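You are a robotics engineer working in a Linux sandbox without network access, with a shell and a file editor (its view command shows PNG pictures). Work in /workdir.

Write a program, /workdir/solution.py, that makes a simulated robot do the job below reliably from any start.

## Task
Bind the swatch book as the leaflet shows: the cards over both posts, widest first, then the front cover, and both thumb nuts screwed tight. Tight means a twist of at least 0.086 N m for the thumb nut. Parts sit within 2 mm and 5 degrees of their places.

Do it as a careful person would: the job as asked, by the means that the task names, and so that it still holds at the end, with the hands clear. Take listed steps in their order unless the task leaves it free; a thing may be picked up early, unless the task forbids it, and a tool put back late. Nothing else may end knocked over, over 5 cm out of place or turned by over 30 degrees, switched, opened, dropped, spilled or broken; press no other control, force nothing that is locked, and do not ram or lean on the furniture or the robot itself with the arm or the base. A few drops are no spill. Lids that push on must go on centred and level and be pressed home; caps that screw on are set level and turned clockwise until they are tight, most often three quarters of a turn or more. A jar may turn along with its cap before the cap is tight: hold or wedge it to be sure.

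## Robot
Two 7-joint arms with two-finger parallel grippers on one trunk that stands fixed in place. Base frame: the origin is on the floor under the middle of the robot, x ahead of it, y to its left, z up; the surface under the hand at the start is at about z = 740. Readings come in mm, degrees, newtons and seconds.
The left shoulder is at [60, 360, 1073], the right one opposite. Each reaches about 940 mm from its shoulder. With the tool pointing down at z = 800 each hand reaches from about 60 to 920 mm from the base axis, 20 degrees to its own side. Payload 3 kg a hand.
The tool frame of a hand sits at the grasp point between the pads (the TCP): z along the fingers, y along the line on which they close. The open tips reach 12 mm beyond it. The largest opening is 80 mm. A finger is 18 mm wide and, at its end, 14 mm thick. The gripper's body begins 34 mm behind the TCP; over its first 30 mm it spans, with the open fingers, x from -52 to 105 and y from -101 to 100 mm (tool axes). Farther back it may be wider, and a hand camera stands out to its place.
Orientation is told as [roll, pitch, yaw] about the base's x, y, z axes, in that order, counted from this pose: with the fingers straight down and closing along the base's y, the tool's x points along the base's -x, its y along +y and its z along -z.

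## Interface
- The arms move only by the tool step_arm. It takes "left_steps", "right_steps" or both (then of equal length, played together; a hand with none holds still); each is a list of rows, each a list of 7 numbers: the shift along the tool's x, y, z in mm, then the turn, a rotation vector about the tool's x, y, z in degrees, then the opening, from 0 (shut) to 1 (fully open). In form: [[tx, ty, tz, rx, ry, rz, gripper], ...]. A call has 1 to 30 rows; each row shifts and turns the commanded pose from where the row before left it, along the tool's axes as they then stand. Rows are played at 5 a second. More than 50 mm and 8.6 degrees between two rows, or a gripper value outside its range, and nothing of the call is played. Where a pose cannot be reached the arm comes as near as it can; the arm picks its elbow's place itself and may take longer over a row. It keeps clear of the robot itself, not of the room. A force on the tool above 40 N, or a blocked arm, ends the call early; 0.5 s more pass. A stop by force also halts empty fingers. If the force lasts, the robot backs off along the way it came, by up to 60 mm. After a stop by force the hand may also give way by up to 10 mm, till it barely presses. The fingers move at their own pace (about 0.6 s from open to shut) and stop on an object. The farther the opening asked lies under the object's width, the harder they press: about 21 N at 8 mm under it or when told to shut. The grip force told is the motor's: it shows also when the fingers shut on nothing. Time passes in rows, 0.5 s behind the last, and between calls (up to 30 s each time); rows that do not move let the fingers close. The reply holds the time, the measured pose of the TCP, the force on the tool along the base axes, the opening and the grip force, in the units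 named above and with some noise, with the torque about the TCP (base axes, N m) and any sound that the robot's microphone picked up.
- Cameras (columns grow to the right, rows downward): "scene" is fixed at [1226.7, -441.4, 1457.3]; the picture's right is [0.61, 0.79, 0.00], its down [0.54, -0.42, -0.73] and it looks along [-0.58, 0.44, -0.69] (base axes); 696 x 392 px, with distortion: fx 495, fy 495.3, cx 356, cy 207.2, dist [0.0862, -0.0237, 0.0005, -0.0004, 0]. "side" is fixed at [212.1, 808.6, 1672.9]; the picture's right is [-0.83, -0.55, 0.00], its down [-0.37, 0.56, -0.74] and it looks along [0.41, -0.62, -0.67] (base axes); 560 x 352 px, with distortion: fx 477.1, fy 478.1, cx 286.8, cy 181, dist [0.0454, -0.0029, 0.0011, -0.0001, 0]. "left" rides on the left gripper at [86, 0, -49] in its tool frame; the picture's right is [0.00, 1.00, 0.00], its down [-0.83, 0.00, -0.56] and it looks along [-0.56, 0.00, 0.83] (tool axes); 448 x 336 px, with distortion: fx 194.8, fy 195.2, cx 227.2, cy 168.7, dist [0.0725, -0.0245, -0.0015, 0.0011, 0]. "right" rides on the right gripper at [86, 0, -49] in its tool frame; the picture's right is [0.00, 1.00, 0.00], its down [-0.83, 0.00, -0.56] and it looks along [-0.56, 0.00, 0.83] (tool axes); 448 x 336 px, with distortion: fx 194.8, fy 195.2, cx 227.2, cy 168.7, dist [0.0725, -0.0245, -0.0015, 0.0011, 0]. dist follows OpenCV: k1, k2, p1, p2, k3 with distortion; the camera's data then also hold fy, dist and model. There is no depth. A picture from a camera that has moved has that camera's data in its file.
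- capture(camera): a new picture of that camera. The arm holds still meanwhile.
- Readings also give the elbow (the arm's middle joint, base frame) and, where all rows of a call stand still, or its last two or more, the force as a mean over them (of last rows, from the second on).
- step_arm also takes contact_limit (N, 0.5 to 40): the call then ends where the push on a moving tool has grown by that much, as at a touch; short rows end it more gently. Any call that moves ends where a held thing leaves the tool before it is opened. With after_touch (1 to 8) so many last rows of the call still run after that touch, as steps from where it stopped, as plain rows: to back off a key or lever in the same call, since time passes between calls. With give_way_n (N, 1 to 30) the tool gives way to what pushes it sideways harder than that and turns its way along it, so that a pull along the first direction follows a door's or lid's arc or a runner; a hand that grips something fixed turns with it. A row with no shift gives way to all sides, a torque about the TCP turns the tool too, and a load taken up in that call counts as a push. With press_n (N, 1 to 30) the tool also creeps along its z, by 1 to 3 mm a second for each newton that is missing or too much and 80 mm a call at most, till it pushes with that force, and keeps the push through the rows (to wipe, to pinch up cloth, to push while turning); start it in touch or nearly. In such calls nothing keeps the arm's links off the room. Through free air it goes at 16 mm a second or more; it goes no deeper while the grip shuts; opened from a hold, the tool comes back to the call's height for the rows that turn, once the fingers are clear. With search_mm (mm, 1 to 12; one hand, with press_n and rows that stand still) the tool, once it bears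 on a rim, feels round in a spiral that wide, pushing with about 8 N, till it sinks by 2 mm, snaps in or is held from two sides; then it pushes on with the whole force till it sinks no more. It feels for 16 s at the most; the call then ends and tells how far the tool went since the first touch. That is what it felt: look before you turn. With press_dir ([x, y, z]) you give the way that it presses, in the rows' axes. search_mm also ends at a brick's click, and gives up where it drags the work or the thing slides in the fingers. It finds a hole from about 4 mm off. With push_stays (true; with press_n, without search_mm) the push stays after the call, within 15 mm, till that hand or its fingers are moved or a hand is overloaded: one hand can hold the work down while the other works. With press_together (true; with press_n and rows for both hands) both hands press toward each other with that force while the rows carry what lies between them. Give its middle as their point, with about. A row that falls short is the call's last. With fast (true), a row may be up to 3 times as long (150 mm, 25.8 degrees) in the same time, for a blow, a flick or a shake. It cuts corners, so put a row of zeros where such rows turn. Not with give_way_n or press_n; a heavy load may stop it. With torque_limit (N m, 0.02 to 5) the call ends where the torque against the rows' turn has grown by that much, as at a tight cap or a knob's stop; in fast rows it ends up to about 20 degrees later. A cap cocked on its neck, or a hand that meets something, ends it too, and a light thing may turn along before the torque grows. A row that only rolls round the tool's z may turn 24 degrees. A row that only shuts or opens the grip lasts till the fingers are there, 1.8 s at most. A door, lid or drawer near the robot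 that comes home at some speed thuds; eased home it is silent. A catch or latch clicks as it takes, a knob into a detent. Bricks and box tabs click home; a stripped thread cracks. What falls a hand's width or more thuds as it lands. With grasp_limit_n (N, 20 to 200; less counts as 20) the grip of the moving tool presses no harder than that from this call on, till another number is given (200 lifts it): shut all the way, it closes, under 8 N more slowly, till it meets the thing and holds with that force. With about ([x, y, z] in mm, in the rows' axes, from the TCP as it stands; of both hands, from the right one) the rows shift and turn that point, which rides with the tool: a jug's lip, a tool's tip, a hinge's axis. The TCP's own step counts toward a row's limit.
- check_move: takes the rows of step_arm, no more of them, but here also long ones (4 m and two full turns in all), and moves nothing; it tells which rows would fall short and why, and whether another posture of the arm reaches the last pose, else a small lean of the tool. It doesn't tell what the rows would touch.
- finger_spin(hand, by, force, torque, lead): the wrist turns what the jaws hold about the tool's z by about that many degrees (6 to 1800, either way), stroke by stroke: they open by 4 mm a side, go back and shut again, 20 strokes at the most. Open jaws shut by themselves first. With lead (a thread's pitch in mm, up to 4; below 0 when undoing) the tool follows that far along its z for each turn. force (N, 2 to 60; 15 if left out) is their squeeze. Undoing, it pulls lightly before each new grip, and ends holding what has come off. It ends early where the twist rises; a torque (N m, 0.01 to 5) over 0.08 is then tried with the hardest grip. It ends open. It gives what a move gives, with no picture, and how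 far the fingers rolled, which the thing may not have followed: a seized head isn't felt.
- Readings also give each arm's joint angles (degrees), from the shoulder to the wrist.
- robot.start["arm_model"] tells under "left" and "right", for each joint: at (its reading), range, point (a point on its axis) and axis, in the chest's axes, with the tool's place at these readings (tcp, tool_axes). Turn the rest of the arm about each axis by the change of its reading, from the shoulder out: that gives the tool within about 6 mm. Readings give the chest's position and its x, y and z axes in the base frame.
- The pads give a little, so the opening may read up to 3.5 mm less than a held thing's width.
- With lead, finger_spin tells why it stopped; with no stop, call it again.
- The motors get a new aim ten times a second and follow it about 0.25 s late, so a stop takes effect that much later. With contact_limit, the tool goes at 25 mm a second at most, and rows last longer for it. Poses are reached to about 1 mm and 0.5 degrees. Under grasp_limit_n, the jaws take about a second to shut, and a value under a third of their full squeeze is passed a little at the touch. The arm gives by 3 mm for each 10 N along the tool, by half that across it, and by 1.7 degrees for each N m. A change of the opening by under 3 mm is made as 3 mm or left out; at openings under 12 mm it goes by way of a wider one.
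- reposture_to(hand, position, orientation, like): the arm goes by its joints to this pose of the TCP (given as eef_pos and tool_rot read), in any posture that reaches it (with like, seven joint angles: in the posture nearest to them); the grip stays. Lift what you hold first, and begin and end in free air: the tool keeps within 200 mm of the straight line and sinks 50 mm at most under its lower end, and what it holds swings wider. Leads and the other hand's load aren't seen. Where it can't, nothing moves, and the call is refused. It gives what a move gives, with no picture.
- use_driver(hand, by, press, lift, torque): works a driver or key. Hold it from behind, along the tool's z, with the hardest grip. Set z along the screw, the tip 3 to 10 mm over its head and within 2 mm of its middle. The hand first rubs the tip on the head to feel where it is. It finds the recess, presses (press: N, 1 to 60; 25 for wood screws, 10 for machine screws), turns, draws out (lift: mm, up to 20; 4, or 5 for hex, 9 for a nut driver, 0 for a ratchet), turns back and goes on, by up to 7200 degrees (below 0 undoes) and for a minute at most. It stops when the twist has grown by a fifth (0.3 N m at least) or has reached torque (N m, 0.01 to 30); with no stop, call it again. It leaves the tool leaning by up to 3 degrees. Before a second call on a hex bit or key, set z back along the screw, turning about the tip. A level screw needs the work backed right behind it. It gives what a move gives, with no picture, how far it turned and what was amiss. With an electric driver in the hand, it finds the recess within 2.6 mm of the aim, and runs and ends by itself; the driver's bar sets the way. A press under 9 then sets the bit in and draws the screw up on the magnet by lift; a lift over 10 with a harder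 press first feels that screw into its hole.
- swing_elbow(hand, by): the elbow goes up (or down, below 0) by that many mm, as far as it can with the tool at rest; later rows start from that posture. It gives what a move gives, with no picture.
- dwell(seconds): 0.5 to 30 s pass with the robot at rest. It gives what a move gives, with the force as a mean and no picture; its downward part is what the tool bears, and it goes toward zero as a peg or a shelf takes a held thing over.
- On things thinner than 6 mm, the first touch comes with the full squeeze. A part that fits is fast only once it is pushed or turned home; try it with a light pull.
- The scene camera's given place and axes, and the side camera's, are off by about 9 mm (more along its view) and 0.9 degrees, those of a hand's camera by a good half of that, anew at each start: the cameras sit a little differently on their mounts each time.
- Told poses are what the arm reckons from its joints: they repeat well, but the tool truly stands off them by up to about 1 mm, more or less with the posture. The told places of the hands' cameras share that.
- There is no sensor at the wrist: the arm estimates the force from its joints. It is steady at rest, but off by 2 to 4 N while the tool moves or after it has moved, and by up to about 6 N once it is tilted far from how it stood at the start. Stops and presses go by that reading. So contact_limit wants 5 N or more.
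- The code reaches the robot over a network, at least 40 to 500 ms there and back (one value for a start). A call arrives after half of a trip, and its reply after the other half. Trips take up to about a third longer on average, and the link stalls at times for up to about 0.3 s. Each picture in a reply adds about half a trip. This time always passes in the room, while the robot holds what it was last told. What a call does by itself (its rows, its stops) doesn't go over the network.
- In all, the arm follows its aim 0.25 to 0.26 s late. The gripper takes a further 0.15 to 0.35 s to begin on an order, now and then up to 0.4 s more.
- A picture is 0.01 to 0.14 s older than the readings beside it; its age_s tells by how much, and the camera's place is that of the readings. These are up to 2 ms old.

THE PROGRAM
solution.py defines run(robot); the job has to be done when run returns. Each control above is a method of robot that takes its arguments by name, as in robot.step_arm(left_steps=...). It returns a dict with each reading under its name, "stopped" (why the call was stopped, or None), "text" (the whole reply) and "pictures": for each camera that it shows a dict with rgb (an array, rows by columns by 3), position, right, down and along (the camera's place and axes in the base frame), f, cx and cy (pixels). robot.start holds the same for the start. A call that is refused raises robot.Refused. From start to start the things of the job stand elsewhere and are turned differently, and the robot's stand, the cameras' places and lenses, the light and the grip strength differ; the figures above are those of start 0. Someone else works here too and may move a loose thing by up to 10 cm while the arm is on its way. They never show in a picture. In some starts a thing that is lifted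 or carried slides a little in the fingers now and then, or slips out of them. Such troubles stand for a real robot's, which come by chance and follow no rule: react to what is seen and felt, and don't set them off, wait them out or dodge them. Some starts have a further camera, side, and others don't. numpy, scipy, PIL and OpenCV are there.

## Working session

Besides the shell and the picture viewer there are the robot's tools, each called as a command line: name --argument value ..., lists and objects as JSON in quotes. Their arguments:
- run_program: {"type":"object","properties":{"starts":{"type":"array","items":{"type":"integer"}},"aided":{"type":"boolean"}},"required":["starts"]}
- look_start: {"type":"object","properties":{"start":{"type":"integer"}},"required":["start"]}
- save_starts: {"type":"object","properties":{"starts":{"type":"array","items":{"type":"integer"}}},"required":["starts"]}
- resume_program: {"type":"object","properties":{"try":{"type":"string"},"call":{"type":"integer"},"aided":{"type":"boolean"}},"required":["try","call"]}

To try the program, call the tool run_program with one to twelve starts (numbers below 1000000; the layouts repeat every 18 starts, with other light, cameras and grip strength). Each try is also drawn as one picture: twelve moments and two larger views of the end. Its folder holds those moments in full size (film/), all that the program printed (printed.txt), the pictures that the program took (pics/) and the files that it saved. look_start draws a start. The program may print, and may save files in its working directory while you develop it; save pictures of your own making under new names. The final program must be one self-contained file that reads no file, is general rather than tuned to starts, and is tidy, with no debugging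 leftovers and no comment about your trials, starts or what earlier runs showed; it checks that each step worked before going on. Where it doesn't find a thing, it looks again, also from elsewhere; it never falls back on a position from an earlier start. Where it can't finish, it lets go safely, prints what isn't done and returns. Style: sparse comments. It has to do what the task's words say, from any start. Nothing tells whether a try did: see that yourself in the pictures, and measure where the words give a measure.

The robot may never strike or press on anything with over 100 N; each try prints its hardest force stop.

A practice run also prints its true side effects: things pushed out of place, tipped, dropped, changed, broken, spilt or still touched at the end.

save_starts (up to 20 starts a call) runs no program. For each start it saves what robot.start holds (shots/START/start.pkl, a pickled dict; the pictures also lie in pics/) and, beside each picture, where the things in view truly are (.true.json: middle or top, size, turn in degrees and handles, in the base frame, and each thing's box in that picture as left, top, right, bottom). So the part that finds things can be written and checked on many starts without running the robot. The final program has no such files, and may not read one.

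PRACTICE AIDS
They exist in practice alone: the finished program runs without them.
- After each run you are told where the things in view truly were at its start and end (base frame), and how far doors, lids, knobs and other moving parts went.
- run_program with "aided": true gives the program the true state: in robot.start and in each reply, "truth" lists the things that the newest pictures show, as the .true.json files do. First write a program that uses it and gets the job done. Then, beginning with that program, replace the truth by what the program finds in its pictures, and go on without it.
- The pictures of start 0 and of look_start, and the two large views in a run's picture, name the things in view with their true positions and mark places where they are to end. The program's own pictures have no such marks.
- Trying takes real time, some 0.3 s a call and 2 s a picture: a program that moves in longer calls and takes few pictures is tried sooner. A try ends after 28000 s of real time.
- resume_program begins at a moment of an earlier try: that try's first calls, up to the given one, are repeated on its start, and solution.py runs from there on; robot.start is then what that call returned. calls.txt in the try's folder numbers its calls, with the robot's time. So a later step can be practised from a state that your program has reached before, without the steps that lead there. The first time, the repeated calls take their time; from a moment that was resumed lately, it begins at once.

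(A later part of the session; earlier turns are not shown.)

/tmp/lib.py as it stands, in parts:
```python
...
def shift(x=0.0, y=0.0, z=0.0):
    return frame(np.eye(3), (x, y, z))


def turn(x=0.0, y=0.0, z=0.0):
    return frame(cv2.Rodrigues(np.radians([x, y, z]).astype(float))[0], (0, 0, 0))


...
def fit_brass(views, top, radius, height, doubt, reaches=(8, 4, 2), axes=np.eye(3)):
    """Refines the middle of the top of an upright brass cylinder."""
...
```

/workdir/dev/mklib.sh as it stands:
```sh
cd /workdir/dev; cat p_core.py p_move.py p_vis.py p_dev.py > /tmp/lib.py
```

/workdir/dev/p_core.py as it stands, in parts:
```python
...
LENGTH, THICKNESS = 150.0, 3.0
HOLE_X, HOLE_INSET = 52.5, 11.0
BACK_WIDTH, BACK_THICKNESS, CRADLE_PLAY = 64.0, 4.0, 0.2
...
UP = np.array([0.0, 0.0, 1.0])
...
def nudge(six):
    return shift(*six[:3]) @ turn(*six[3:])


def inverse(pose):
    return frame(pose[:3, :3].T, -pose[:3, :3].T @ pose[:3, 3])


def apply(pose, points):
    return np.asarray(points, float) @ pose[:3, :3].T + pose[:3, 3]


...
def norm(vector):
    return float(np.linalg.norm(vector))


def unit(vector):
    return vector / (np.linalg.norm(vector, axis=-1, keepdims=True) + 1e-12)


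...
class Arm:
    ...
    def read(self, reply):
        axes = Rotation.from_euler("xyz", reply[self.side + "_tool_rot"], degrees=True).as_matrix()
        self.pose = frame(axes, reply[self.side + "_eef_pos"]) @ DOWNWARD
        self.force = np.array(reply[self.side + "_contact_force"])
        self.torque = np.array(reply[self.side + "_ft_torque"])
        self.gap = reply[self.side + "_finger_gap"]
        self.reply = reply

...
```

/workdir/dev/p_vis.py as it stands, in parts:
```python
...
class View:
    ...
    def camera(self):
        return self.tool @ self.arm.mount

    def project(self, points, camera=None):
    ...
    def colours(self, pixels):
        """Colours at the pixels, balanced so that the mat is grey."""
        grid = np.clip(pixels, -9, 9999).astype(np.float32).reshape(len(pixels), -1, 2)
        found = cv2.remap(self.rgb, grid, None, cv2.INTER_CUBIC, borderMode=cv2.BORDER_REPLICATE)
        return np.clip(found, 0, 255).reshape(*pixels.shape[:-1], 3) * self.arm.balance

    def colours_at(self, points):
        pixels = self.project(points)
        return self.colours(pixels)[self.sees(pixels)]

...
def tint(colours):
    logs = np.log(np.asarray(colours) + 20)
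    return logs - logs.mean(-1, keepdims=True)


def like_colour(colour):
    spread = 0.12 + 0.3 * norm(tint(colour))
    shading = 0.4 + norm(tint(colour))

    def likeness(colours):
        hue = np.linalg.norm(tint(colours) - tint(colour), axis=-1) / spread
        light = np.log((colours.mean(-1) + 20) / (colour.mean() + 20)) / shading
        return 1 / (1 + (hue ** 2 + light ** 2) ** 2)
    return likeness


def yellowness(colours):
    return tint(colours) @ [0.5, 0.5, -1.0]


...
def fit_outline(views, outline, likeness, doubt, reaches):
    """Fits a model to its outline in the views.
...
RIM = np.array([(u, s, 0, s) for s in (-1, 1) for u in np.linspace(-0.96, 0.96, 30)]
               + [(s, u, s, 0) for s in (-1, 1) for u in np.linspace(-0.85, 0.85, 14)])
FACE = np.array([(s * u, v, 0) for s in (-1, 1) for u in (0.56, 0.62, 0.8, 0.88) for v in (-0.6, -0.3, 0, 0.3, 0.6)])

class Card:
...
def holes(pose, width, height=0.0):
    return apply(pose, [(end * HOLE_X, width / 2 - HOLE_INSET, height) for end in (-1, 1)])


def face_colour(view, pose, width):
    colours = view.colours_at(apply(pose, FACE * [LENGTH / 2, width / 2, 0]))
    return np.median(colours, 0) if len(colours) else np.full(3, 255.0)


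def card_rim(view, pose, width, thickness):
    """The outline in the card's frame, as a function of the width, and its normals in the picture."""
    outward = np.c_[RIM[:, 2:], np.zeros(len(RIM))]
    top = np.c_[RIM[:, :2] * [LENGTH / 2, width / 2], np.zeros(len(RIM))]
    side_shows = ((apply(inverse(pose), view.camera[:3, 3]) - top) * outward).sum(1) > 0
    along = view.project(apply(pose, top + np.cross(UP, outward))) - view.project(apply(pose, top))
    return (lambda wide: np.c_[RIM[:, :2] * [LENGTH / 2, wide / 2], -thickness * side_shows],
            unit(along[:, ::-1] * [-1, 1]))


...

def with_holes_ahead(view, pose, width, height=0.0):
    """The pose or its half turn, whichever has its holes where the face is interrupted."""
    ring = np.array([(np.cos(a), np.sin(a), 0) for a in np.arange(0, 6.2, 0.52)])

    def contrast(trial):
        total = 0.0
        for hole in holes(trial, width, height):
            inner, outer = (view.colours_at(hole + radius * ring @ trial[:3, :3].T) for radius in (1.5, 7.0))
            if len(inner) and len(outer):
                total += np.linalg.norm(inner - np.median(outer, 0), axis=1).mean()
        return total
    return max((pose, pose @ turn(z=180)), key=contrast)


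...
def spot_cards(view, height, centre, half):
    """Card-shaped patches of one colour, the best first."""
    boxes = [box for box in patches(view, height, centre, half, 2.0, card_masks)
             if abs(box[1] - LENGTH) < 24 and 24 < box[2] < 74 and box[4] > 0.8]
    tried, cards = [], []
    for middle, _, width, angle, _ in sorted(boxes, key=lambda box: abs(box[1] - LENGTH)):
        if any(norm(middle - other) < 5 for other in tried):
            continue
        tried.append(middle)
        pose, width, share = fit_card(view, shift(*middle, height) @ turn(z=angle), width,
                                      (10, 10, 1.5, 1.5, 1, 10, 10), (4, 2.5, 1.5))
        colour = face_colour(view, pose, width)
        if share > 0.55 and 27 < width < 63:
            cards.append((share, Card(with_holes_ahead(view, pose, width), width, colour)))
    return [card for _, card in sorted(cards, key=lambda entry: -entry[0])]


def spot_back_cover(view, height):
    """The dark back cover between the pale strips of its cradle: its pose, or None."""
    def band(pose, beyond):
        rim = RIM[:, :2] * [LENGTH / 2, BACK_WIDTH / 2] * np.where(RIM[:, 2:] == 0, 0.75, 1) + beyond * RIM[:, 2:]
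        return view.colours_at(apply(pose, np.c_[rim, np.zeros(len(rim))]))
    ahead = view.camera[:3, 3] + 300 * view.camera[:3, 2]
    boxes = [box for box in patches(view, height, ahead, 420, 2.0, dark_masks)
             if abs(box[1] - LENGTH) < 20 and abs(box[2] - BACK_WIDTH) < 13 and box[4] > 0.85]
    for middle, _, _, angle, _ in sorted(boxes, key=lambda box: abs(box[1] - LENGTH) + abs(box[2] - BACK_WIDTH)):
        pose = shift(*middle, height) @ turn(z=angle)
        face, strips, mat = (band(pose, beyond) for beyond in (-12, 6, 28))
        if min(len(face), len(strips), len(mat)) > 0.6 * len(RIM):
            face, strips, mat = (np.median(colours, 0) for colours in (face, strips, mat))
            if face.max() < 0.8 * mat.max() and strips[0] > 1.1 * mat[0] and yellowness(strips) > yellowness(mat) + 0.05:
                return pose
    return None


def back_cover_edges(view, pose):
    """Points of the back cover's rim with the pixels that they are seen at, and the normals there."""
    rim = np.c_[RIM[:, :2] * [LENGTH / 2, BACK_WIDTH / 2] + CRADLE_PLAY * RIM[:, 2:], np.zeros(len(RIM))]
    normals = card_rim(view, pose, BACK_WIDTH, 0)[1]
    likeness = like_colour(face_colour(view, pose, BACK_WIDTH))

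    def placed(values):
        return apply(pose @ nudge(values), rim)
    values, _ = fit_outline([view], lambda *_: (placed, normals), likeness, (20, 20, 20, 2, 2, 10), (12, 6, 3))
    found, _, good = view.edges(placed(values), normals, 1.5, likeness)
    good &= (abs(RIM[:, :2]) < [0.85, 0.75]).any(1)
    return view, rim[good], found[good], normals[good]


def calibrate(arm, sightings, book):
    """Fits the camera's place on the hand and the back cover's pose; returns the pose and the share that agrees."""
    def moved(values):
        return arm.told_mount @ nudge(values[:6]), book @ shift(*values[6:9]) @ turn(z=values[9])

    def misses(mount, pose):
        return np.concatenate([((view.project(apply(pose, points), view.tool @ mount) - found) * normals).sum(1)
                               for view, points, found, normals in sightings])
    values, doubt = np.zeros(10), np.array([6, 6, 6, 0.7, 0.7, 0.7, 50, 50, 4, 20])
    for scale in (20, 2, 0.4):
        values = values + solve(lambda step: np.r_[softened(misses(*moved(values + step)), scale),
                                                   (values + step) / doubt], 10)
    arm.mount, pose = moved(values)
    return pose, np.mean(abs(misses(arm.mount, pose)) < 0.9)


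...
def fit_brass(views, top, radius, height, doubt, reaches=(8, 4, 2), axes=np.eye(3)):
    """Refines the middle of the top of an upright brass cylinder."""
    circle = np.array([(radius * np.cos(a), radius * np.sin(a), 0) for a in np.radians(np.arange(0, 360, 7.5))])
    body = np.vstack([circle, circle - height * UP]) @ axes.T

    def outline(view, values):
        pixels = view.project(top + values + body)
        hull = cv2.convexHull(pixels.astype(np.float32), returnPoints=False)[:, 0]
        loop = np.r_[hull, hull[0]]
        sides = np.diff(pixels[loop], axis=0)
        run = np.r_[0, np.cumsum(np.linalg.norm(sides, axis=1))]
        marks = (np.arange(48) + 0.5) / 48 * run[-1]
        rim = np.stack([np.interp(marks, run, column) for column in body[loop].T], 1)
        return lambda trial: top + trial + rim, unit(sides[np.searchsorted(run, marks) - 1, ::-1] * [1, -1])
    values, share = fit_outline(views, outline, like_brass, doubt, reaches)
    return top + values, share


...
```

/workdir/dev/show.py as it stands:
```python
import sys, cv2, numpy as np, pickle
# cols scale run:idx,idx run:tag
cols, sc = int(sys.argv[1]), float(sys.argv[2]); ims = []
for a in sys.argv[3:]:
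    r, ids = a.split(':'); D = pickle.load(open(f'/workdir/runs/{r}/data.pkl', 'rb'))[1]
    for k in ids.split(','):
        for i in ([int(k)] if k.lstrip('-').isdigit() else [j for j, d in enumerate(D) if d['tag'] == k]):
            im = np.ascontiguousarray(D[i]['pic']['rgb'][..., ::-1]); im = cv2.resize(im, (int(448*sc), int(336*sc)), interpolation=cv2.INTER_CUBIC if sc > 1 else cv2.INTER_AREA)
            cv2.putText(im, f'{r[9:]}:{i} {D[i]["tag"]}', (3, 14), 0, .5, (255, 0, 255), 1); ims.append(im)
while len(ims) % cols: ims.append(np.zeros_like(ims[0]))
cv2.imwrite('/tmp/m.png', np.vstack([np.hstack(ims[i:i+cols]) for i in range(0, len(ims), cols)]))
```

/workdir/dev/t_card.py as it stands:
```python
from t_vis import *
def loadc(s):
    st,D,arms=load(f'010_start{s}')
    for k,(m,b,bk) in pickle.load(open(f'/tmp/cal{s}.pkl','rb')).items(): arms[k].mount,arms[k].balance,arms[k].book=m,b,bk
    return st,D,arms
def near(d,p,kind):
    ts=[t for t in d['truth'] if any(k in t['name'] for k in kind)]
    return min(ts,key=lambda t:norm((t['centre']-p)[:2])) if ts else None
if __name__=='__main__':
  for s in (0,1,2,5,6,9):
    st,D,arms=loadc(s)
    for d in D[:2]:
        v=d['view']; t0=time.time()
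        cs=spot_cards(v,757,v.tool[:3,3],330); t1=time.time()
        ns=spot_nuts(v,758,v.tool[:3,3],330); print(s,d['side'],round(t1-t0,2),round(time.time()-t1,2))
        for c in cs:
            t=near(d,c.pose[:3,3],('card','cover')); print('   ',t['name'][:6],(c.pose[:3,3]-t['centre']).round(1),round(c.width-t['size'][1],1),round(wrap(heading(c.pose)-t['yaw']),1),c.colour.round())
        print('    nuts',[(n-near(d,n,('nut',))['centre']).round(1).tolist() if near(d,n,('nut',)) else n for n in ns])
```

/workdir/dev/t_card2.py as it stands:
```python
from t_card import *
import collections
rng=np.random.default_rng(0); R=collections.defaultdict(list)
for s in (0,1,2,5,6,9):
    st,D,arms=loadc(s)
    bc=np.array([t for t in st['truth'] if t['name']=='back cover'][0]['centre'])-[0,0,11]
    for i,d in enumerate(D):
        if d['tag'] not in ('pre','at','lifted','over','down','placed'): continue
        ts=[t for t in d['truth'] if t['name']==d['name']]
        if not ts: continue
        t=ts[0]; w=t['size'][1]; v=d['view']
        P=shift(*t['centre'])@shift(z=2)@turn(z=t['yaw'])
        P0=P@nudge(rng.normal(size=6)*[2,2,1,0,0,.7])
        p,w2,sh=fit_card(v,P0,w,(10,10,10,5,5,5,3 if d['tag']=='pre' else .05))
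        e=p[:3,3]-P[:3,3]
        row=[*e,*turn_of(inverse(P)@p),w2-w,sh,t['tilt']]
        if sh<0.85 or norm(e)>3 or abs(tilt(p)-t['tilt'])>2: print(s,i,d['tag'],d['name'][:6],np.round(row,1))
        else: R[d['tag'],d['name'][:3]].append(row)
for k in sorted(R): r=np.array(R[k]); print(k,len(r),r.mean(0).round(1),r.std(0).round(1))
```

View /tmp/m.png

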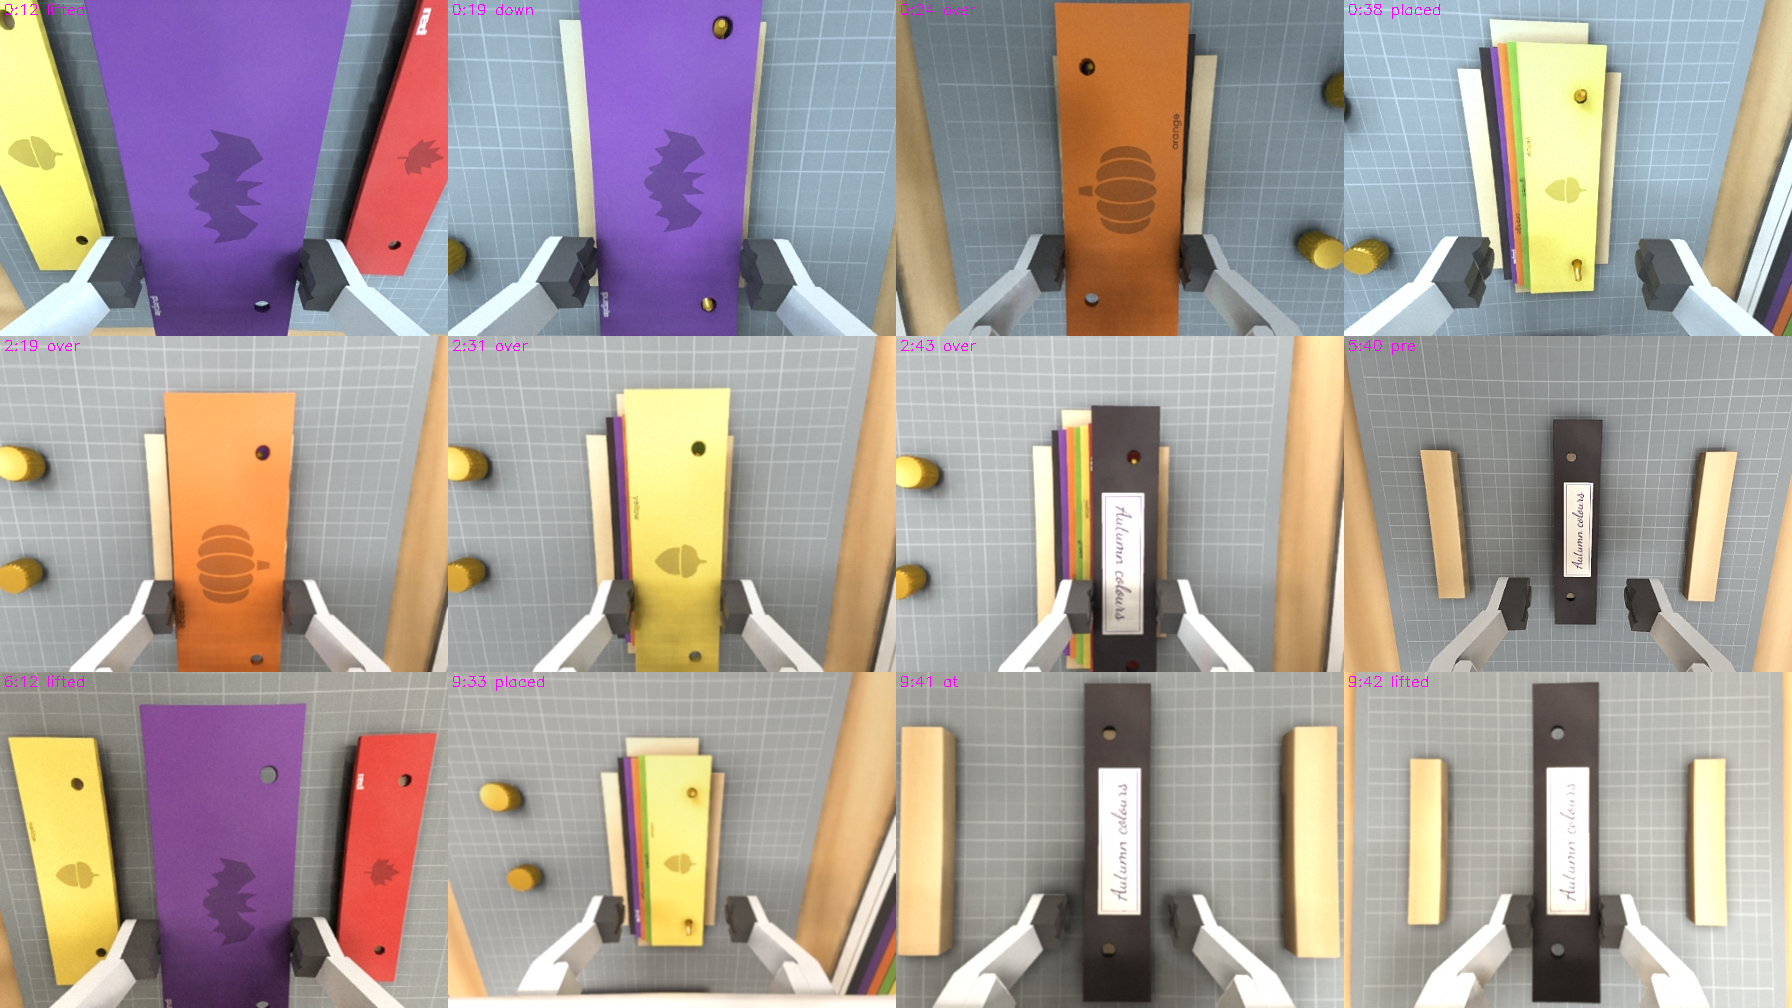

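```bash
cd /workdir; python3 - <<'E'
p='/workdir/dev/p_vis.py'; s=open(p).read()
a=s.index("def like_colour("); b=s.index("def yellowness(")
s=s[:a]+'''def like_colour(colour):
    hue, strength = unit(tint(colour)), norm(tint(colour))

    def likeness(colours):
        change = tint(colours) - tint(colour)
        fading = change @ hue
        shading = np.log((colours.mean(-1) + 20) / (colour.mean() + 20))
        distance = (((change ** 2).sum(-1) - fading ** 2) / (0.11 + 0.04 * strength) ** 2
                    + (fading / (0.12 + 0.35 * strength)) ** 2 + (shading / (0.4 + strength)) ** 2)
        return 1 / (1 + distance ** 2)
    return likeness


'''+s[b:]
a=s.index("def card_rim("); b=s.index("def with_holes_ahead(")
s=s[:a]+'''def rim(width, beyond=0.0):
    return np.c_[RIM[:, :2] * [LENGTH / 2, width / 2] + beyond * RIM[:, 2:], np.zeros(len(RIM))]


def seen_normals(view, pose, points, outward):
    along = view.project(apply(pose, points + np.cross(UP, outward))) - view.project(apply(pose, points))
    return unit(along[:, ::-1] * [-1, 1])


def fit_card(view, pose, width, doubt, reaches=(12, 7, 3, 1.5), with_holes=True):
    """Refines a card's pose and width; doubt is for x, y, z, the three turns and the width."""
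    def top_edges(wide):
        return np.vstack([rim(wide), *(hole + HOLE_RADIUS * RING for hole in holes(np.eye(4), wide))])

    def outline(view, values):
        now, top = pose @ nudge(values[:6]), top_edges(width + values[6])
        sight = apply(inverse(now), view.camera[:3, 3]) - top
        wall = (sight * outward).sum(1) / sight[:, 2]
        used = (np.arange(len(top)) < len(RIM)) | (with_holes & (wall < 0.15))
        below = THICKNESS * np.outer(wall > 0, UP)
        return (lambda trial: apply(pose @ nudge(trial[:6]), (top_edges(width + trial[6]) - below)[used]),
                seen_normals(view, now, top[used], outward[used]))
    outward = np.vstack([OUTWARD, -RING, -RING])
    values, share = fit_outline([view], outline, like_colour(face_colour(view, pose, width)), doubt, reaches)
    return pose @ nudge(values[:6]), width + values[6], share


'''+s[b:]
s=s.replace('''    ring = np.array([(np.cos(a), np.sin(a), 0) for a in np.arange(0, 6.2, 0.52)])

''','').replace("radius * ring @","radius * RING @")
s=s.replace('''FACE = np''','''OUTWARD = np.c_[RIM[:, 2:], np.zeros(len(RIM))]
RING = np.array([(np.cos(a), np.sin(a), 0) for a in np.radians(np.arange(0, 360, 15))])
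FACE = np''')
s=s.replace("(4, 2.5, 1.5))\n        colour =","(4, 2.5, 1.5), with_holes=False)\n        colour =")
s=s.replace('''    rim = np.c_[RIM[:, :2] * [LENGTH / 2, BACK_WIDTH / 2] + CRADLE_PLAY * RIM[:, 2:], np.zeros(len(RIM))]
    normals = card_rim(view, pose, BACK_WIDTH, 0)[1]
''','''    points = rim(BACK_WIDTH, CRADLE_PLAY)[BY_STRIPS]
    normals = seen_normals(view, pose, points, OUTWARD[BY_STRIPS])
''').replace("return apply(pose @ nudge(values), rim)","return apply(pose @ nudge(values), points)").replace('''    good &= (abs(RIM[:, :2]) < [0.85, 0.75]).any(1)
    return view, rim[good]''','''    return view, points[good]''')
s=s.replace('''RING = np''','''BY_STRIPS = (abs(RIM[:, :2]) < [0.85, 0.75]).any(1)
RING = np''')
s=s.replace('''    def band(pose, beyond):
        rim = RIM[:, :2] * [LENGTH / 2, BACK_WIDTH / 2] * np.where(RIM[:, 2:] == 0, 0.75, 1) + beyond * RIM[:, 2:]
        return view.colours_at(apply(pose, np.c_[rim, np.zeros(len(rim))]))
''','').replace("(band(pose, beyond) for beyond in (-12, 6, 28))","(view.colours_at(apply(pose, rim(BACK_WIDTH, out)[BY_STRIPS])) for out in (-12, 6, 28))").replace("> 0.6 * len(RIM):","> 0.5 * BY_STRIPS.sum():")
s=s.replace('''    for scale in (20, 2, 0.4):
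''','''    for scale in (20, 2, 0.6, 0.4):
        if scale < 1 and abs(values[8]) < 4:
            doubt[8] = 0.1
''')
s=s.replace('''    circle = np.array([(radius * np.cos(a), radius * np.sin(a), 0) for a in np.radians(np.arange(0, 360, 7.5))])
    body = np.vstack([circle, circle - height * UP]) @ axes.T''','''    body = np.vstack([radius * RING, radius * RING - height * UP]) @ axes.T''')
open(p,'w').write(s)
p='/workdir/dev/p_core.py'; s=open(p).read()
s=s.replace("HOLE_X, HOLE_INSET = 52.5, 11.0","HOLE_X, HOLE_INSET, HOLE_RADIUS = 52.5, 11.0, 3.5")
open(p,'w').write(s)
E
sh dev/mklib.sh; cd dev; python3 t_vis.py | grep -v '^[0-9]'; sed -i 's/^for k in sorted(R).*/for k in sorted(set(k[0] for k in R)): r=np.vstack([R[j] for j in R if j[0]==k]); print(k,len(r),r.mean(0).round(2),r.std(0).round(1))/' t_card2.py; python3 t_card2.py
```

```text
spot [array([-4., -4.,  0.]), array([1., 9., 0.])]
[73, 74, 76, 75]  left [ 0.1  0.  -0. ] -90.02 1.0 [0.6 1.8 5.3] [-0.4  0.1 -0.1] [124. 140. 148.]
none
[74, 72, 76]  right [-0.4 -0.2  0. ] -90.87 1.0 [ 3.9  5.7 20.2] [-0.2 -0.4  0.1] [156. 180. 195.]
spot [array([-2., -2.,  0.]), array([ -9., -15.,   0.])]
[74, 74, 76, 75]  left [0.8 0.1 0. ] -90.38 1.0 [ 0.3  1.3 -3.2] [0.1 0.5 0.4] [153. 156. 149.]
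[74, 73, 74, 75]  right [-0.2 -2.3 -0. ] -90.73 0.96 [ 0.3  2.3 -6.4] [-0.7 -0.3  0.2] [181. 178. 169.]
spot [None, array([ 1., -2.,  0.])]
[73, 74, 76, 74]  left [-0.2  0.1  0. ] -90.38 1.0 [ 1.  -3.4 -0.1] [0.  0.2 0.4] [138. 140. 139.]
[74, 74, 76, 74]  right [-0.3 -1.1 -0. ] -90.6 1.0 [-0.1 -4.7 -2.4] [-0.3 -0.1  0.4] [155. 158. 158.]
spot [array([2., 7., 0.]), array([ -2., -16.,   0.])]
[74, 74, 76, 74]  left [-0.3  0.6 -0. ] -90.34 1.0 [-3.3 -5.6 -3.5] [-0.3 -0.4 -0.2] [137. 139. 138.]
[73, 74, 76, 74]  right [ 0.3 -1.3 -0. ] -90.27 1.0 [ 4.2 -1.  -4.7] [-0.5  0.6  0.1] [151. 144. 144.]
spot [array([-6.,  6.,  0.]), array([-2., -2.,  0.])]
[74, 74, 76, 74]  left [ 0.1  0.7 -0. ] -90.31 1.0 [-0.9  0.2 -5. ] [-0.5 -0.1 -0.1] [141. 141. 135.]
[74, 74, 76, 74]  right [ 0.4 -0.  -0. ] -89.92 1.0 [ 0.8 -3.7  7.9] [-1.   0.5  0.3] [151. 149. 142.]
spot [array([-13.,  -1.,   0.]), None]
[73, 74, 74, 76]  left [-0.3  0.3  0. ] -90.4 1.0 [3.3 7.7 1.2] [-0.3 -0.1  0.2] [163. 163. 157.]
[74, 67, 76, 75]  right [0.7 0.3 0. ] -89.97 0.96 [ -0.4   1.  -14.9] [-0.2  0.6  0.1] [166. 166. 162.]
0 10 pre purple [-0.3 -0.3  0.3  0.3  0.1 -0.8 -0.4  0.8  0. ]
0 11 at purple [-2.3 -0.8  0.   3.6 -0.2 -0.9 -0.   0.9  0. ]
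0 12 lifted purple [-2.3 -0.5 -0.7  4.2 -0.3 -0.7 -0.   0.9  0. ]
0 13 over purple [ 0.3  0.5 -0.5  0.2 -0.3 -1.  -0.   0.8  0. ]
0 15 pre purple [ 0.5  0.1 -0.1  0.1 -0.2 -1.   0.   0.8  0. ]
0 16 at purple [ 0.   0.8 -0.2  2.  -0.2 -1.   0.   0.8  0. ]
0 17 lifted purple [ 0.2  0.9 -0.9  2.5 -0.3 -1.   0.   0.8  0. ]
0 18 over purple [-0.1  0.  -0.6  2.2 -0.4 -1.   0.   0.7  0. ]
0 19 down purple [-0.6  0.4 -0.3  2.8 -0.3 -1.   0.   0.8  0. ]
0 20 placed purple [-0.1  0.3 -0.2  0.  -0.3 -0.9 -0.   0.8  0. ]
0 22 at orange [-0.2 -0.1 -0.2  2.5  0.2 -0.   0.   0.8  0. ]
0 23 lifted orange [-0.7 -0.1 -1.2  3.   0.  -0.1  0.   0.8  0. ]
0 24 over orange [-1.1 -0.6 -0.6  3.1  4.1 -0.2  0.   0.7  4. ]
0 25 down orange [-0.7  0.6 -0.6  3.3  4.1 -0.2  0.   0.7  4. ]
0 28 at green  [ 0.1  0.2 -0.5  0.3  0.2  0.  -0.   0.8  0. ]
0 29 lifted green  [ 0.1  0.  -1.   0.4  0.2 -0.1 -0.   0.8  0. ]
0 30 over green  [-0.4 -0.4 -0.8  0.4  0.1 -0.3 -0.   0.8  0. ]
0 31 down green  [ 0.   0.1 -1.   0.4  0.2 -0.1 -0.   0.8  0. ]
0 33 pre yellow [-0.1 -0.4  0.1  0.1 -0.1 -0.8 -0.1  0.8  0. ]
0 34 at yellow [-2.9 -0.1 -0.3 -1.7 -0.2 -0.8  0.   0.8  0. ]
0 35 lifted yellow [-0.1 -1.3  0.3  6.6 -0.3 -0.8 -0.   0.9  0. ]
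0 36 over yellow [-0.2  0.2 -0.8  3.5 -2.2 -0.8 -0.   0.7  4. ]
0 37 down yellow [ 0.4 -0.  -0.5  3.8 -2.2 -1.1 -0.   0.8  4. ]
0 38 placed yellow [-0.5  0.4 -0.   0.2 -0.1 -1.2 -0.   0.8  0. ]
0 40 at red sw [-0.1 -0.5 -0.3  0.   0.4  0.  -0.   0.8  0. ]
0 41 lifted red sw [ 0.1 -0.6 -1.6  1.5  0.2  0.1 -0.   0.8  1. ]
0 42 over red sw [-0.5  0.2 -1.4  0.9  2.5  0.3 -0.   0.8  2. ]
0 43 down red sw [ 0.1  0.  -1.   0.9  2.5  0.2 -0.   0.8  2. ]
0 45 pre front  [ 0.7  0.5 -0.5  0.2 -0.3 -0.1  1.8  0.8  0. ]
0 46 at front  [-0.1 -0.  -0.3  0.2  0.2 -0.1  0.   0.8  0. ]
0 47 lifted front  [ 0.4  0.8 -1.  -1.   0.1  0.3 -0.   0.8  1. ]
0 48 over front  [ 0.3  0.2 -1.8 -0.9  0.2 -0.4 -0.   0.8  1. ]
0 49 down front  [ 0.1  0.5 -0.8 -0.8  0.2 -0.3 -0.   0.8  1. ]
1 11 at purple [ 0.4 -0.8 -0.1  0.3  0.  -0.4 -0.   0.8  0. ]
1 12 lifted purple [ 0.2 -0.3 -0.8  0.9  0.  -0.8 -0.   0.8  1. ]
1 14 down purple [ 0.1  0.7 -1.6  0.8  0.2  0.2 -0.   0.8  1. ]
1 17 at orange [ 0.6  0.7 -0.2  0.5  0.2 -0.4 -0.   0.8  0. ]
1 18 lifted orange [-0.1  1.1 -0.9  0.1 -0.1 -0.3 -0.   0.8  0. ]
1 19 over orange [-0.1  0.9 -0.  -0.6 -0.9 -0.5  0.   0.8  0. ]
1 20 down orange [ 0.1  0.9  0.1  0.2  0.3 -0.2 -0.   0.8  0. ]
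1 24 lifted green  [-0.1  0.6 -0.8 -0.5  0.1 -0.3 -0.   0.8  1. ]
1 25 over green  [ 0.2  0.9 -0.2 -0.6  0.  -0.4 -0.   0.8  1. ]
1 26 down green  [ 0.4 -0.  -0.4 -0.4  0.1 -0.3 -0.   0.8  1. ]
1 29 at yellow [ 1.1 -0.4 -0.  -0.   0.2 -0.9  0.   0.8  0. ]
1 30 lifted yellow [ 0.7 -0.1 -0.7  1.   0.1 -0.5 -0.   0.8  1. ]
1 31 over yellow [ 0.6 -0.2 -0.5  0.7  0.2 -0.4 -0.   0.8  1. ]
1 32 down yellow [ 0.8  0.4 -0.5  0.5  0.2 -0.5  0.   0.8  1. ]
1 33 placed yellow [ 0.1  0.4  0.6  0.2  0.  -0.5 -0.   0.8  0. ]
1 35 at yellow [ 0.1 -0.2  0.1  0.3 -0.1  0.1  0.   0.8  0. ]
1 36 lifted yellow [-0.1 -0.2 -0.1  0.2 -0.3  0.1 -0.   0.8  0. ]
1 39 pre yellow [  1.    0.3  -1.7 -13.4   0.7  -0.6  -1.5   0.8  24. ]
1 42 over yellow [ 1.3 -1.9  1.1  0.   0.  -0.6  0.   0.  21. ]
1 45 at red sw [ 0.3 -0.4 -0.1  0.6 -0.2 -0.3  0.   0.8  0. ]
1 46 lifted red sw [ 0.4 -0.4 -1.5  1.4 -0.1 -0.5 -0.   0.8  1. ]
1 47 over red sw [ 0.3  0.  -0.7  1.1 -0.4 -0.4 -0.   0.8  0. ]
1 49 placed red sw [ 0.1  0.3 -0.7  0.6 -0.1 -0.3 -0.   0.8  0. ]
1 50 pre front  [ 0.6  1.1  0.   0.6 -0.5 -0.4  0.   0.7  0. ]
1 51 at front  [ 0.7  0.5  1.2  0.3  1.6 -0.7 -0.   0.7  0. ]
1 52 lifted front  [ 0.1  0.5 -1.9 -1.4  0.2 -0.6 -0.   0.8  3. ]
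1 53 over front  [ 0.2  0.8  1.3 -1.2  1.3 -0.5 -0.   0.5  2. ]
1 54 down front  [ 0.5  0.6 -0.4 -0.9  0.4 -0.6 -0.   0.8  3. ]
1 55 placed front  [ 0.8  0.9  0.8  0.2 -1.3  0.2 -0.   0.8  0. ]
2 11 at purple [ 0.2 -1.   0.   0.3  0.1 -0.5 -0.   0.8  0. ]
2 12 lifted purple [-0.3 -0.9 -1.5  0.6  0.1 -0.5 -0.   0.8  0. ]
2 13 over purple [-0.1 -2.  -1.1  0.8 -0.  -0.5 -0.   0.8  0. ]
2 14 down purple [-0.4 -1.1 -0.5  1.   0.  -0.5 -0.   0.8  0. ]
2 17 at orange [ 0.2 -1.4  0.1  0.7 -0.1 -0.6 -0.   0.8  0. ]
2 18 lifted orange [ 0.3 -1.1 -0.2  0.6  0.  -0.6 -0.   0.8  0. ]
2 19 over orange [-0.9 -1.6  0.3  0.7  1.1 -0.7 -0.   0.7  0. ]
2 20 down orange [-0.5 -1.  -0.7  0.5  0.  -0.6 -0.   0.8  0. ]
2 23 at green  [-0.2 -0.2  0.2  0.3  0.2 -0.4 -0.   0.8  0. ]
2 24 lifted green  [-0.7 -0.2 -1.2  1.2  0.  -0.4 -0.   0.8  1. ]
2 25 over green  [-0.5 -0.3  0.2  1.1 -0.4 -0.4 -0.   0.8  1. ]
2 26 down green  [-0.9 -0.3 -0.2  3.8 -0.8 -0.   0.   0.7  1. ]
2 28 pre yellow [ 0.2 -1.   0.6  0.   0.2 -0.6  0.1  0.8  0. ]
2 29 at yellow [ 0.1 -0.9  0.4  0.4  0.1 -0.6  0.   0.8  0. ]
2 30 lifted yellow [-0.2 -1.3 -1.   1.3  0.2 -0.4 -0.   0.8  1. ]
2 31 over yellow [-0.1 -1.4 -0.5  1.1  0.1 -0.4 -0.   0.7  1. ]
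2 32 down yellow [ 0.6 -1.3  0.5 -7.6 -0.2 -0.3 -0.   0.6  1. ]
2 35 at red sw [-0.  -0.8  0.2  0.5  0.2 -0.6 -0.   0.7  0. ]
2 36 lifted red sw [ 0.3 -0.6 -1.   2.9  0.3 -0.4 -0.   0.8  3. ]
2 37 over red sw [ 0.2 -1.7 -1.2  2.3  0.1 -0.1 -0.   0.7  2. ]
2 38 down red sw [ 0.1 -1.6 -1.2  3.   0.1 -0.6 -0.   0.7  2. ]
2 39 placed red sw [ 0.  -1.4 -0.3 -0.1 -0.6 -0.6 -0.   0.8  0. ]
2 40 pre front  [ 0.4 -1.1 -0.7  0.1 -0.8 -0.5  0.4  0.8  0. ]
2 41 at front  [ 0.6 -1.5  1.8 -0.4 -1.8 -0.3 -0.   0.7  0. ]
2 42 lifted front  [ 0.1 -1.1 -0.8 -1.  -0.1 -0.7 -0.   0.8  1. ]
2 43 over front  [ 0.3 -0.9 -0.7 -0.7 -0.7 -0.7 -0.   0.6  1. ]
2 44 down front  [ 0.3 -1.8 -0.7 -0.8 -0.3 -0.7 -0.   0.7  1. ]
2 45 placed front  [ 0.3 -1.9 -0.4  0.3 -0.1 -0.6  0.   0.7  0. ]
5 11 at purple [ 0.1 -1.  -0.1  0.2 -0.3 -0.3 -0.   0.8  0. ]
5 12 lifted purple [ 0.1 -1.6 -0.9  0.9 -0.2 -0.2 -0.   0.8  0. ]
5 13 over purple [ 0.4 -1.2 -0.7  1.2 -0.2  0.  -0.   0.8  0. ]
5 14 down purple [ 0.1 -0.7 -1.   0.9 -0.3  0.  -0.   0.8  0. ]
5 15 placed purple [ 0.1 -0.5  0.6  0.5 -0.3 -0.4 -0.   0.8  0. ]
5 17 at orange [-0.6  0.5 -0.7  0.4  0.1 -0.4 -0.   0.8  0. ]
5 18 lifted orange [-1.1  0.8 -1.2  0.4  0.  -0.3 -0.   0.8  0. ]
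5 19 over orange [-1.2  1.  -2.1  1.1 -0.3 -0.2 -0.   0.8  0. ]
5 20 down orange [-0.5  0.4 -1.4 -0.2  0.3 -0.3 -0.   0.8  0. ]
5 21 placed orange [-0.3  0.4 -1.1  0.3  0.5 -0.3 -0.   0.8  0. ]
5 23 at green  [-0.8  0.9 -0.9  1.4 -0.  -0.3 -0.   0.8  0. ]
5 24 lifted green  [-0.6  1.  -1.6  1.4  0.1 -0.4 -0.   0.8  0. ]
5 25 over green  [-0.6  1.2 -1.8  1.3  0.  -0.3  0.   0.8  0. ]
5 26 down green  [-0.6  1.3 -1.4  1.9 -0.2 -0.2 -0.   0.8  0. ]
5 27 placed green  [-0.3  1.2 -0.8  0.8  0.2 -0.4 -0.   0.8  0. ]
5 29 at yellow [ 0.1 -1.1  0.5  0.  -0.2 -0.3 -0.   0.8  0. ]
5 30 lifted yellow [-0.  -1.  -0.4  1.3 -0.  -0.3 -0.   0.8  1. ]
5 31 over yellow [ 0.1 -1.6  0.1  0.6  0.   0.2 -0.   0.7  1. ]
5 32 down yellow [ 0.5 -1.   0.   1.1 -0.1 -0.3 -0.   0.7  1. ]
5 33 placed yellow [-0.3 -1.3  0.2 -0.1 -0.4 -0.1 -0.   0.8  0. ]
5 35 at red sw [-0.4 -0.1 -0.9  1.3 -0.  -0.3 -0.   0.7  0. ]
5 36 lifted red sw [ 0.2 -0.5 -1.8  1.2  0.3 -0.4 -0.   0.8  1. ]
5 37 over red sw [-0.2  0.9 -1.1  2.  -0.1 -0.7 -0.   0.7  1. ]
5 38 down red sw [-0.8  0.3 -1.   1.6 -0.  -0.7 -0.   0.7  1. ]
5 39 placed red sw [-0.3  0.5 -0.9 -0.1  0.2 -0.6 -0.   0.8  0. ]
5 40 pre front  [ 0.6  2.2  2.2  0.1 -3.2  0.1  0.9  0.7  0. ]
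5 41 at front  [-0.3  0.8  0.6 -0.2  1.2 -0.6 -0.   0.7  0. ]
5 42 lifted front  [-1.1  0.7 -1.4 -0.4  0.1 -0.2 -0.   0.7  1. ]
5 43 over front  [-0.7  0.6 -1.3 -0.4  0.1 -0.2 -0.   0.7  1. ]
5 44 down front  [-0.8  0.9 -1.3 -0.3 -0.3 -0.2 -0.   0.7  1. ]
5 45 placed front  [-0.6  0.7 -0.4  0.2 -0.2 -0.3  0.   0.8  0. ]
6 11 at purple [ 0.3 -0.3 -0.2  0.7 -0.2  0.2 -0.   0.8  0. ]
6 12 lifted purple [-5.  -2.5 -0.1 10.  -0.4  0.1 -0.   0.6  0. ]
6 13 over purple [-0.1  0.4 -1.2 -0.2 -0.5  0.2 -0.   0.8  1. ]
6 17 at orange [-0.6  0.6 -0.4  0.4  0.2 -0.2 -0.   0.8  0. ]
6 18 lifted orange [-0.7  0.7 -1.3  1.   0.1 -0.3 -0.   0.8  0. ]
6 19 over orange [-0.4  0.7 -0.9  0.5 -0.2 -0.3 -0.   0.8  0. ]
6 20 down orange [-0.3  0.4 -1.3  0.7  0.1 -0.3 -0.   0.8  0. ]
6 21 placed orange [-0.4  0.9 -0.6  0.3  0.2 -0.2 -0.   0.8  0. ]
6 23 at green  [-0.4  0.8 -0.6  0.9  0.1 -0.2 -0.   0.8  0. ]
6 24 lifted green  [-0.6  1.2 -0.9  0.1  0.1 -0.1 -0.   0.8  1. ]
6 25 over green  [-0.   0.4 -1.1 -0.2 -0.2 -0.2 -0.   0.8  1. ]
6 28 pre yellow [ 0.5 -0.2  0.  -0.1 -0.   0.1 -0.   0.8  0. ]
6 29 at yellow [-0.  -0.3 -0.3  0.7 -0.3  0.1  0.   0.8  0. ]
6 30 lifted yellow [ 0.4 -0.7 -1.3  1.4 -0.1  0.1 -0.   0.8  1. ]
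6 31 over yellow [ 0.5 -0.2 -0.8  1.  -0.3  0.5  0.   0.7  1. ]
6 32 down yellow [ 0.   0.1  0.1 -0.7 -0.8  0.5 -0.   0.6  1. ]
6 33 placed yellow [ 0.  -0.3 -0.1  0.3 -0.3  0.  -0.   0.8  0. ]
6 35 at red sw [-0.3  0.1 -0.5 -0.   0.2 -0.2 -0.   0.8  0. ]
6 36 lifted red sw [-0.  -0.3 -0.9 -0.5  0.2 -0.2 -0.   0.8  1. ]
6 37 over red sw [ 0.3  0.7 -1.2 -0.4  0.4 -0.2 -0.   0.8  1. ]
6 38 down red sw [-0.6  1.1 -0.7 -0.5  0.2 -0.2 -0.   0.8  1. ]
6 39 placed red sw [ 0.4  1.2 -0.6  0.2 -0.1  0.1 -0.   0.8  0. ]
6 40 pre front  [-0.3  1.2 -0.1  0.4 -0.5 -0.3 -0.   0.8  0. ]
6 41 at front  [-0.7  1.1  0.5  5.7  0.4 -0.3 -0.   0.7  0. ]
6 42 lifted front  [ 0.   0.4 -1.5 -0.3  0.1 -0.2 -0.   0.8  1. ]
6 43 over front  [-0.3  0.6 -0.9 -0.5  0.2 -0.1 -0.   0.8  1. ]
6 44 down front  [-0.4  1.1 -1.2 -0.1 -0.2 -0.1 -0.   0.7  1. ]
6 45 placed front  [ 0.1  0.8 -0.7  0.4  0.4 -0.3 -0.   0.8  0. ]
9 15 placed purple [ 0.9  0.3  1.9  0.4  0.7  0.1 -0.   0.8  0. ]
9 18 lifted orange [-0.3  0.7 -0.6  1.4 -0.   0.1 -0.   0.8  0. ]
9 19 over orange [-0.  -0.2 -0.1  1.3 -0.3  0.  -0.   0.8  0. ]
9 20 down orange [ 0.3 -0.1 -0.9  2.   0.3 -0.2  0.   0.7  0. ]
9 24 lifted green  [-0.9  0.3 -0.3 -0.9  0.4 -0.  -0.   0.8  1. ]
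9 25 over green  [-0.1 -0.2 -0.7  4.1  0.1 -0.  -0.   0.8  4. ]
9 26 down green  [-1.3  0.1 -0.2  4.1 -0.1 -0.  -0.   0.7  4. ]
9 29 at yellow [ 0.5 -0.1  0.4  1.  -0.3  0.   0.   0.8  0. ]
9 31 over yellow [ 1.1  6.1  3.8 -1.3 -4.4  0.5 -0.   0.4  1. ]
9 32 down yellow [-0.   0.2  0.1  1.3 -0.7  0.  -0.   0.6  1. ]
9 35 at red sw [ 0.5  0.2  0.2  1.5 -0.1  0.1 -0.   0.8  0. ]
9 36 lifted red sw [ 0.1 -0.2 -0.3  1.4 -0.1 -0.2 -0.   0.8  1. ]
9 37 over red sw [ 1.1  0.2 -0.3  0.3 -0.   0.2 -0.   0.8  2. ]
9 38 down red sw [ 0.7  0.1 -0.5  1.1 -0.4  0.1 -0.   0.8  2. ]
9 39 placed red sw [ 0.9  0.1  0.1  1.  -0.5 -0.1 -0.   0.8  0. ]
9 40 pre front  [-0.3 -0.3 -0.2  0.1  0.9 -0.5  0.4  0.8  0. ]
9 41 at front  [-0.5  0.1 -0.3  0.3  0.  -0.4 -0.   0.7  0. ]
9 42 lifted front  [-0.9 -0.2 -0.7 -1.2  0.2 -0.1 -0.   0.8  1. ]
9 43 over front  [-0.2  0.5 -1.3  3.7  0.2 -0.1 -0.   0.8  4. ]
9 44 down front  [-0.3 -0.1 -0.5  3.3  0.2 -0.2 -0.   0.8  4. ]
at 5 [ 0.24  0.24 -0.13 -3.81  0.1  -0.27 -0.    0.87  4.8 ] [0.5 0.3 0.5 9.3 0.3 0.3 0.  0.  9.6]
down 4 [ 0.12  0.3  -1.08  0.58 -0.32 -0.01 -0.    0.87  1.  ] [0.3 0.5 0.2 0.9 0.3 0.3 0.  0.  0.7]
lifted 3 [ 0.57  0.03 -0.96 -5.68  0.18 -0.31 -0.    0.92  7.67] [ 0.2  0.3  0.3 10.6  0.1  0.2  0.   0.   9.4]
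over 3 [ 0.21  0.38 -1.31 -6.69  0.57 -0.12 -0.01  0.9   9.  ] [ 0.2  0.3  0.2 11.   0.8  0.4  0.   0.  10.6]
placed 17 [-0.02  0.12 -0.14  0.48  0.16 -0.2  -0.    0.89  0.  ] [0.4 0.7 0.4 0.4 0.3 0.2 0.  0.  0. ]
pre 27 [ 0.14  0.01  0.08  0.2  -0.01 -0.26 -0.09  0.89  0.  ] [0.5 0.7 0.4 0.3 0.3 0.2 0.1 0.  0. ]
```

```bash
cd /workdir/dev; cat > /tmp/a.py <<'E'
import sys; sys.path.insert(0,'/workdir/dev')
from t_card import *
ims=[]
for s,ids in ((6,(11,17,29,41)),(2,(12,18,31,43))):
    st,D,arms=loadc(s)
    for i in ids:
        d=D[i]; t=[t for t in d['truth'] if t['name']==d['name']][0]; w=t['size'][1]; v=d['view']
        P=shift(*t['centre'])@shift(z=2)@turn(z=t['yaw'])
        p,w2,sh=fit_card(v,P,w,(1,10,10,.3,5,5,.05),with_holes=False)
        for h in holes(np.eye(4),w):
            x,y=np.meshgrid(np.arange(-6,6,.06),np.arange(-6,6,.06))
            im=np.clip(v.colours(v.project(apply(p,np.stack([x,y,0*x],-1)+h))),0,255).astype(np.uint8)
            for r in (2.5,3.5): cv2.circle(im,(100,100),int(r/.06),(255,255,255),1)
            ims.append(im[...,::-1])
cv2.imwrite('/tmp/m.png',np.vstack([np.hstack(ims[:8]),np.hstack(ims[8:])]))
E
python3 /tmp/a.py
```

```text
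(no output)
```

View /tmp/m.png

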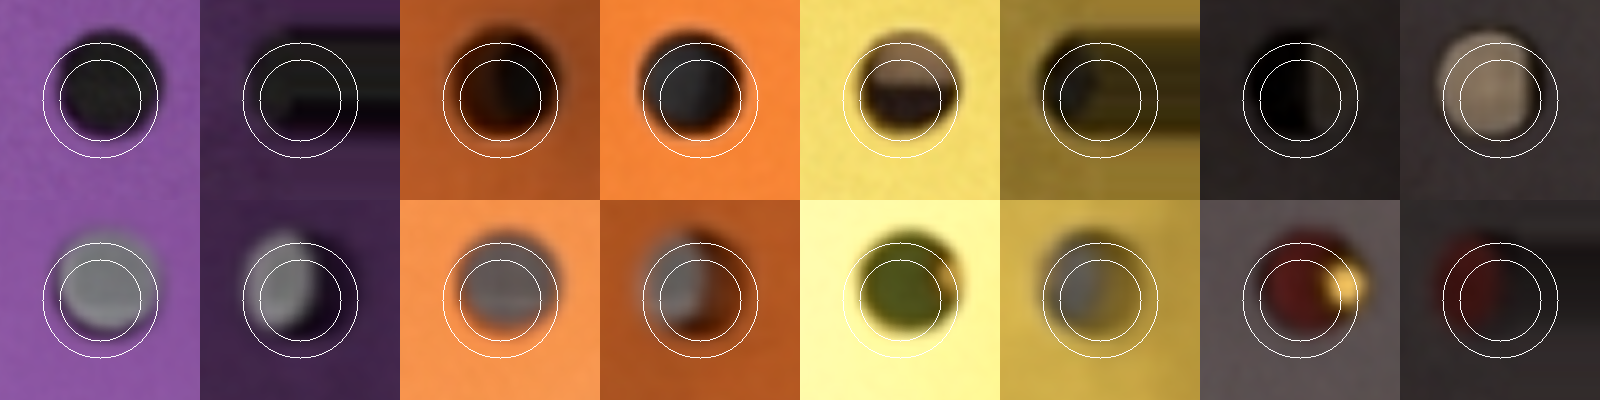

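```bash
cd /workdir/dev; sed -i 's/= 52.5, 11.0, 3.5/= 52.0, 12.0, 3.1/' p_core.py; sh mklib.sh; sed -i 's/if sh<0.85 or/if sh<0.7 or/' t_card2.py; python3 t_card2.py | tail -30
cat > t_nut.py <<'E'
from t_card import *
rng=np.random.default_rng(0)
for s in (0,1,2,5,6,9):
    st,D,arms=loadc(s)
    for a in arms.values():
        V=[d['view'] for d in D if d['tag']=='calib' and d['side']==a.side]
        o=[]
        for p in holes(a.book,64,26):
            q,sh=fit_brass(V,p,2.0,6,(3,3,3),(4,2,1.5)); o+=[*apply(inverse(a.book),q),sh]
        print(s,a.side,np.round(o,1))
E
python3 t_nut.py
```

```text
0 34 at yellow [-6.5 -0.3 -0.2  0.1 -0.2 -0.8 -0.   0.7  0. ]
1 39 pre yellow [  0.4  -0.1  -0.7 -21.9   0.6  -0.6  -0.4   1.   24. ]
1 42 over yellow [ 1.3 -1.9  1.1  0.   0.  -0.6  0.   0.  21. ]
6 12 lifted purple [-5.  -2.3 -0.4  8.7 -0.3  0.1 -0.   0.5  0. ]
6 32 down yellow [-0.1 -0.   0.   0.2 -0.6  0.5 -0.   0.7  1. ]
9 19 over orange [ 0.8  0.1  2.2 -0.2 -2.5  0.6 -0.   0.7  0. ]
9 32 down yellow [ 0.2  0.3  0.1 -0.1 -0.9  0.   0.   0.7  1. ]
at 38 [ 0.04 -0.07 -0.02 -0.44  0.02 -0.31 -0.    0.95  0.63] [0.4 0.6 0.5 3.8 0.4 0.3 0.  0.  3.8]
down 34 [-0.02  0.04 -0.73  0.38  0.07 -0.28 -0.    0.91  1.21] [0.5 0.8 0.4 1.4 0.9 0.3 0.  0.1 1.3]
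lifted 38 [-0.09 -0.   -0.9  -0.42  0.   -0.32 -0.    0.96  1.26] [0.4 0.7 0.4 3.5 0.2 0.3 0.  0.  3.3]
over 37 [ 0.04  0.03 -0.72 -0.3   0.02 -0.26  0.    0.94  1.78] [0.4 0.8 0.6 4.  1.  0.3 0.  0.1 3.9]
placed 36 [ 0.05  0.15 -0.14  0.24 -0.01 -0.27 -0.    0.94  0.  ] [0.4 0.8 0.5 0.4 0.3 0.3 0.  0.  0. ]
pre 38 [ 0.1  -0.   -0.09  0.17 -0.03 -0.32  0.08  0.98  0.  ] [0.4 0.7 0.4 0.3 0.2 0.3 0.1 0.  0. ]
0 left [-52.   20.   24.9   0.9  52.1  19.9  24.1   0.8]
0 right [-52.1  20.7  24.    0.7  52.5  20.6  24.3   0.8]
1 left [-51.7  19.9  25.2   0.9  51.6  19.8  25.1   0.8]
1 right [-51.5  19.8  25.7   0.7  51.3  19.9  25.5   0.9]
2 left [-52.   19.9  25.    0.8  51.9  19.8  24.9   0.9]
2 right [-51.9  20.   24.8   0.8  51.9  20.1  24.9   0.8]
5 left [-51.9  19.9  24.8   0.9  51.7  19.7  24.3   0.8]
5 right [-52.   20.2  24.6   0.8  52.   20.1  24.9   0.9]
6 left [-52.   19.9  25.    0.9  51.7  20.1  24.9   0.9]
6 right [-51.7  19.7  25.    0.8  52.   20.   24.9   0.8]
9 left [-51.9  20.   24.9   0.8  51.9  19.9  24.9   0.9]
9 right [-51.8  19.7  25.3   0.8  51.6  19.8  25.6   0.8]
```

```bash
cd /workdir; python3 dev/show.py 4 1 010_start5:post,npre,nat,nover,nset,ndone
```

```text
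(no output)
```

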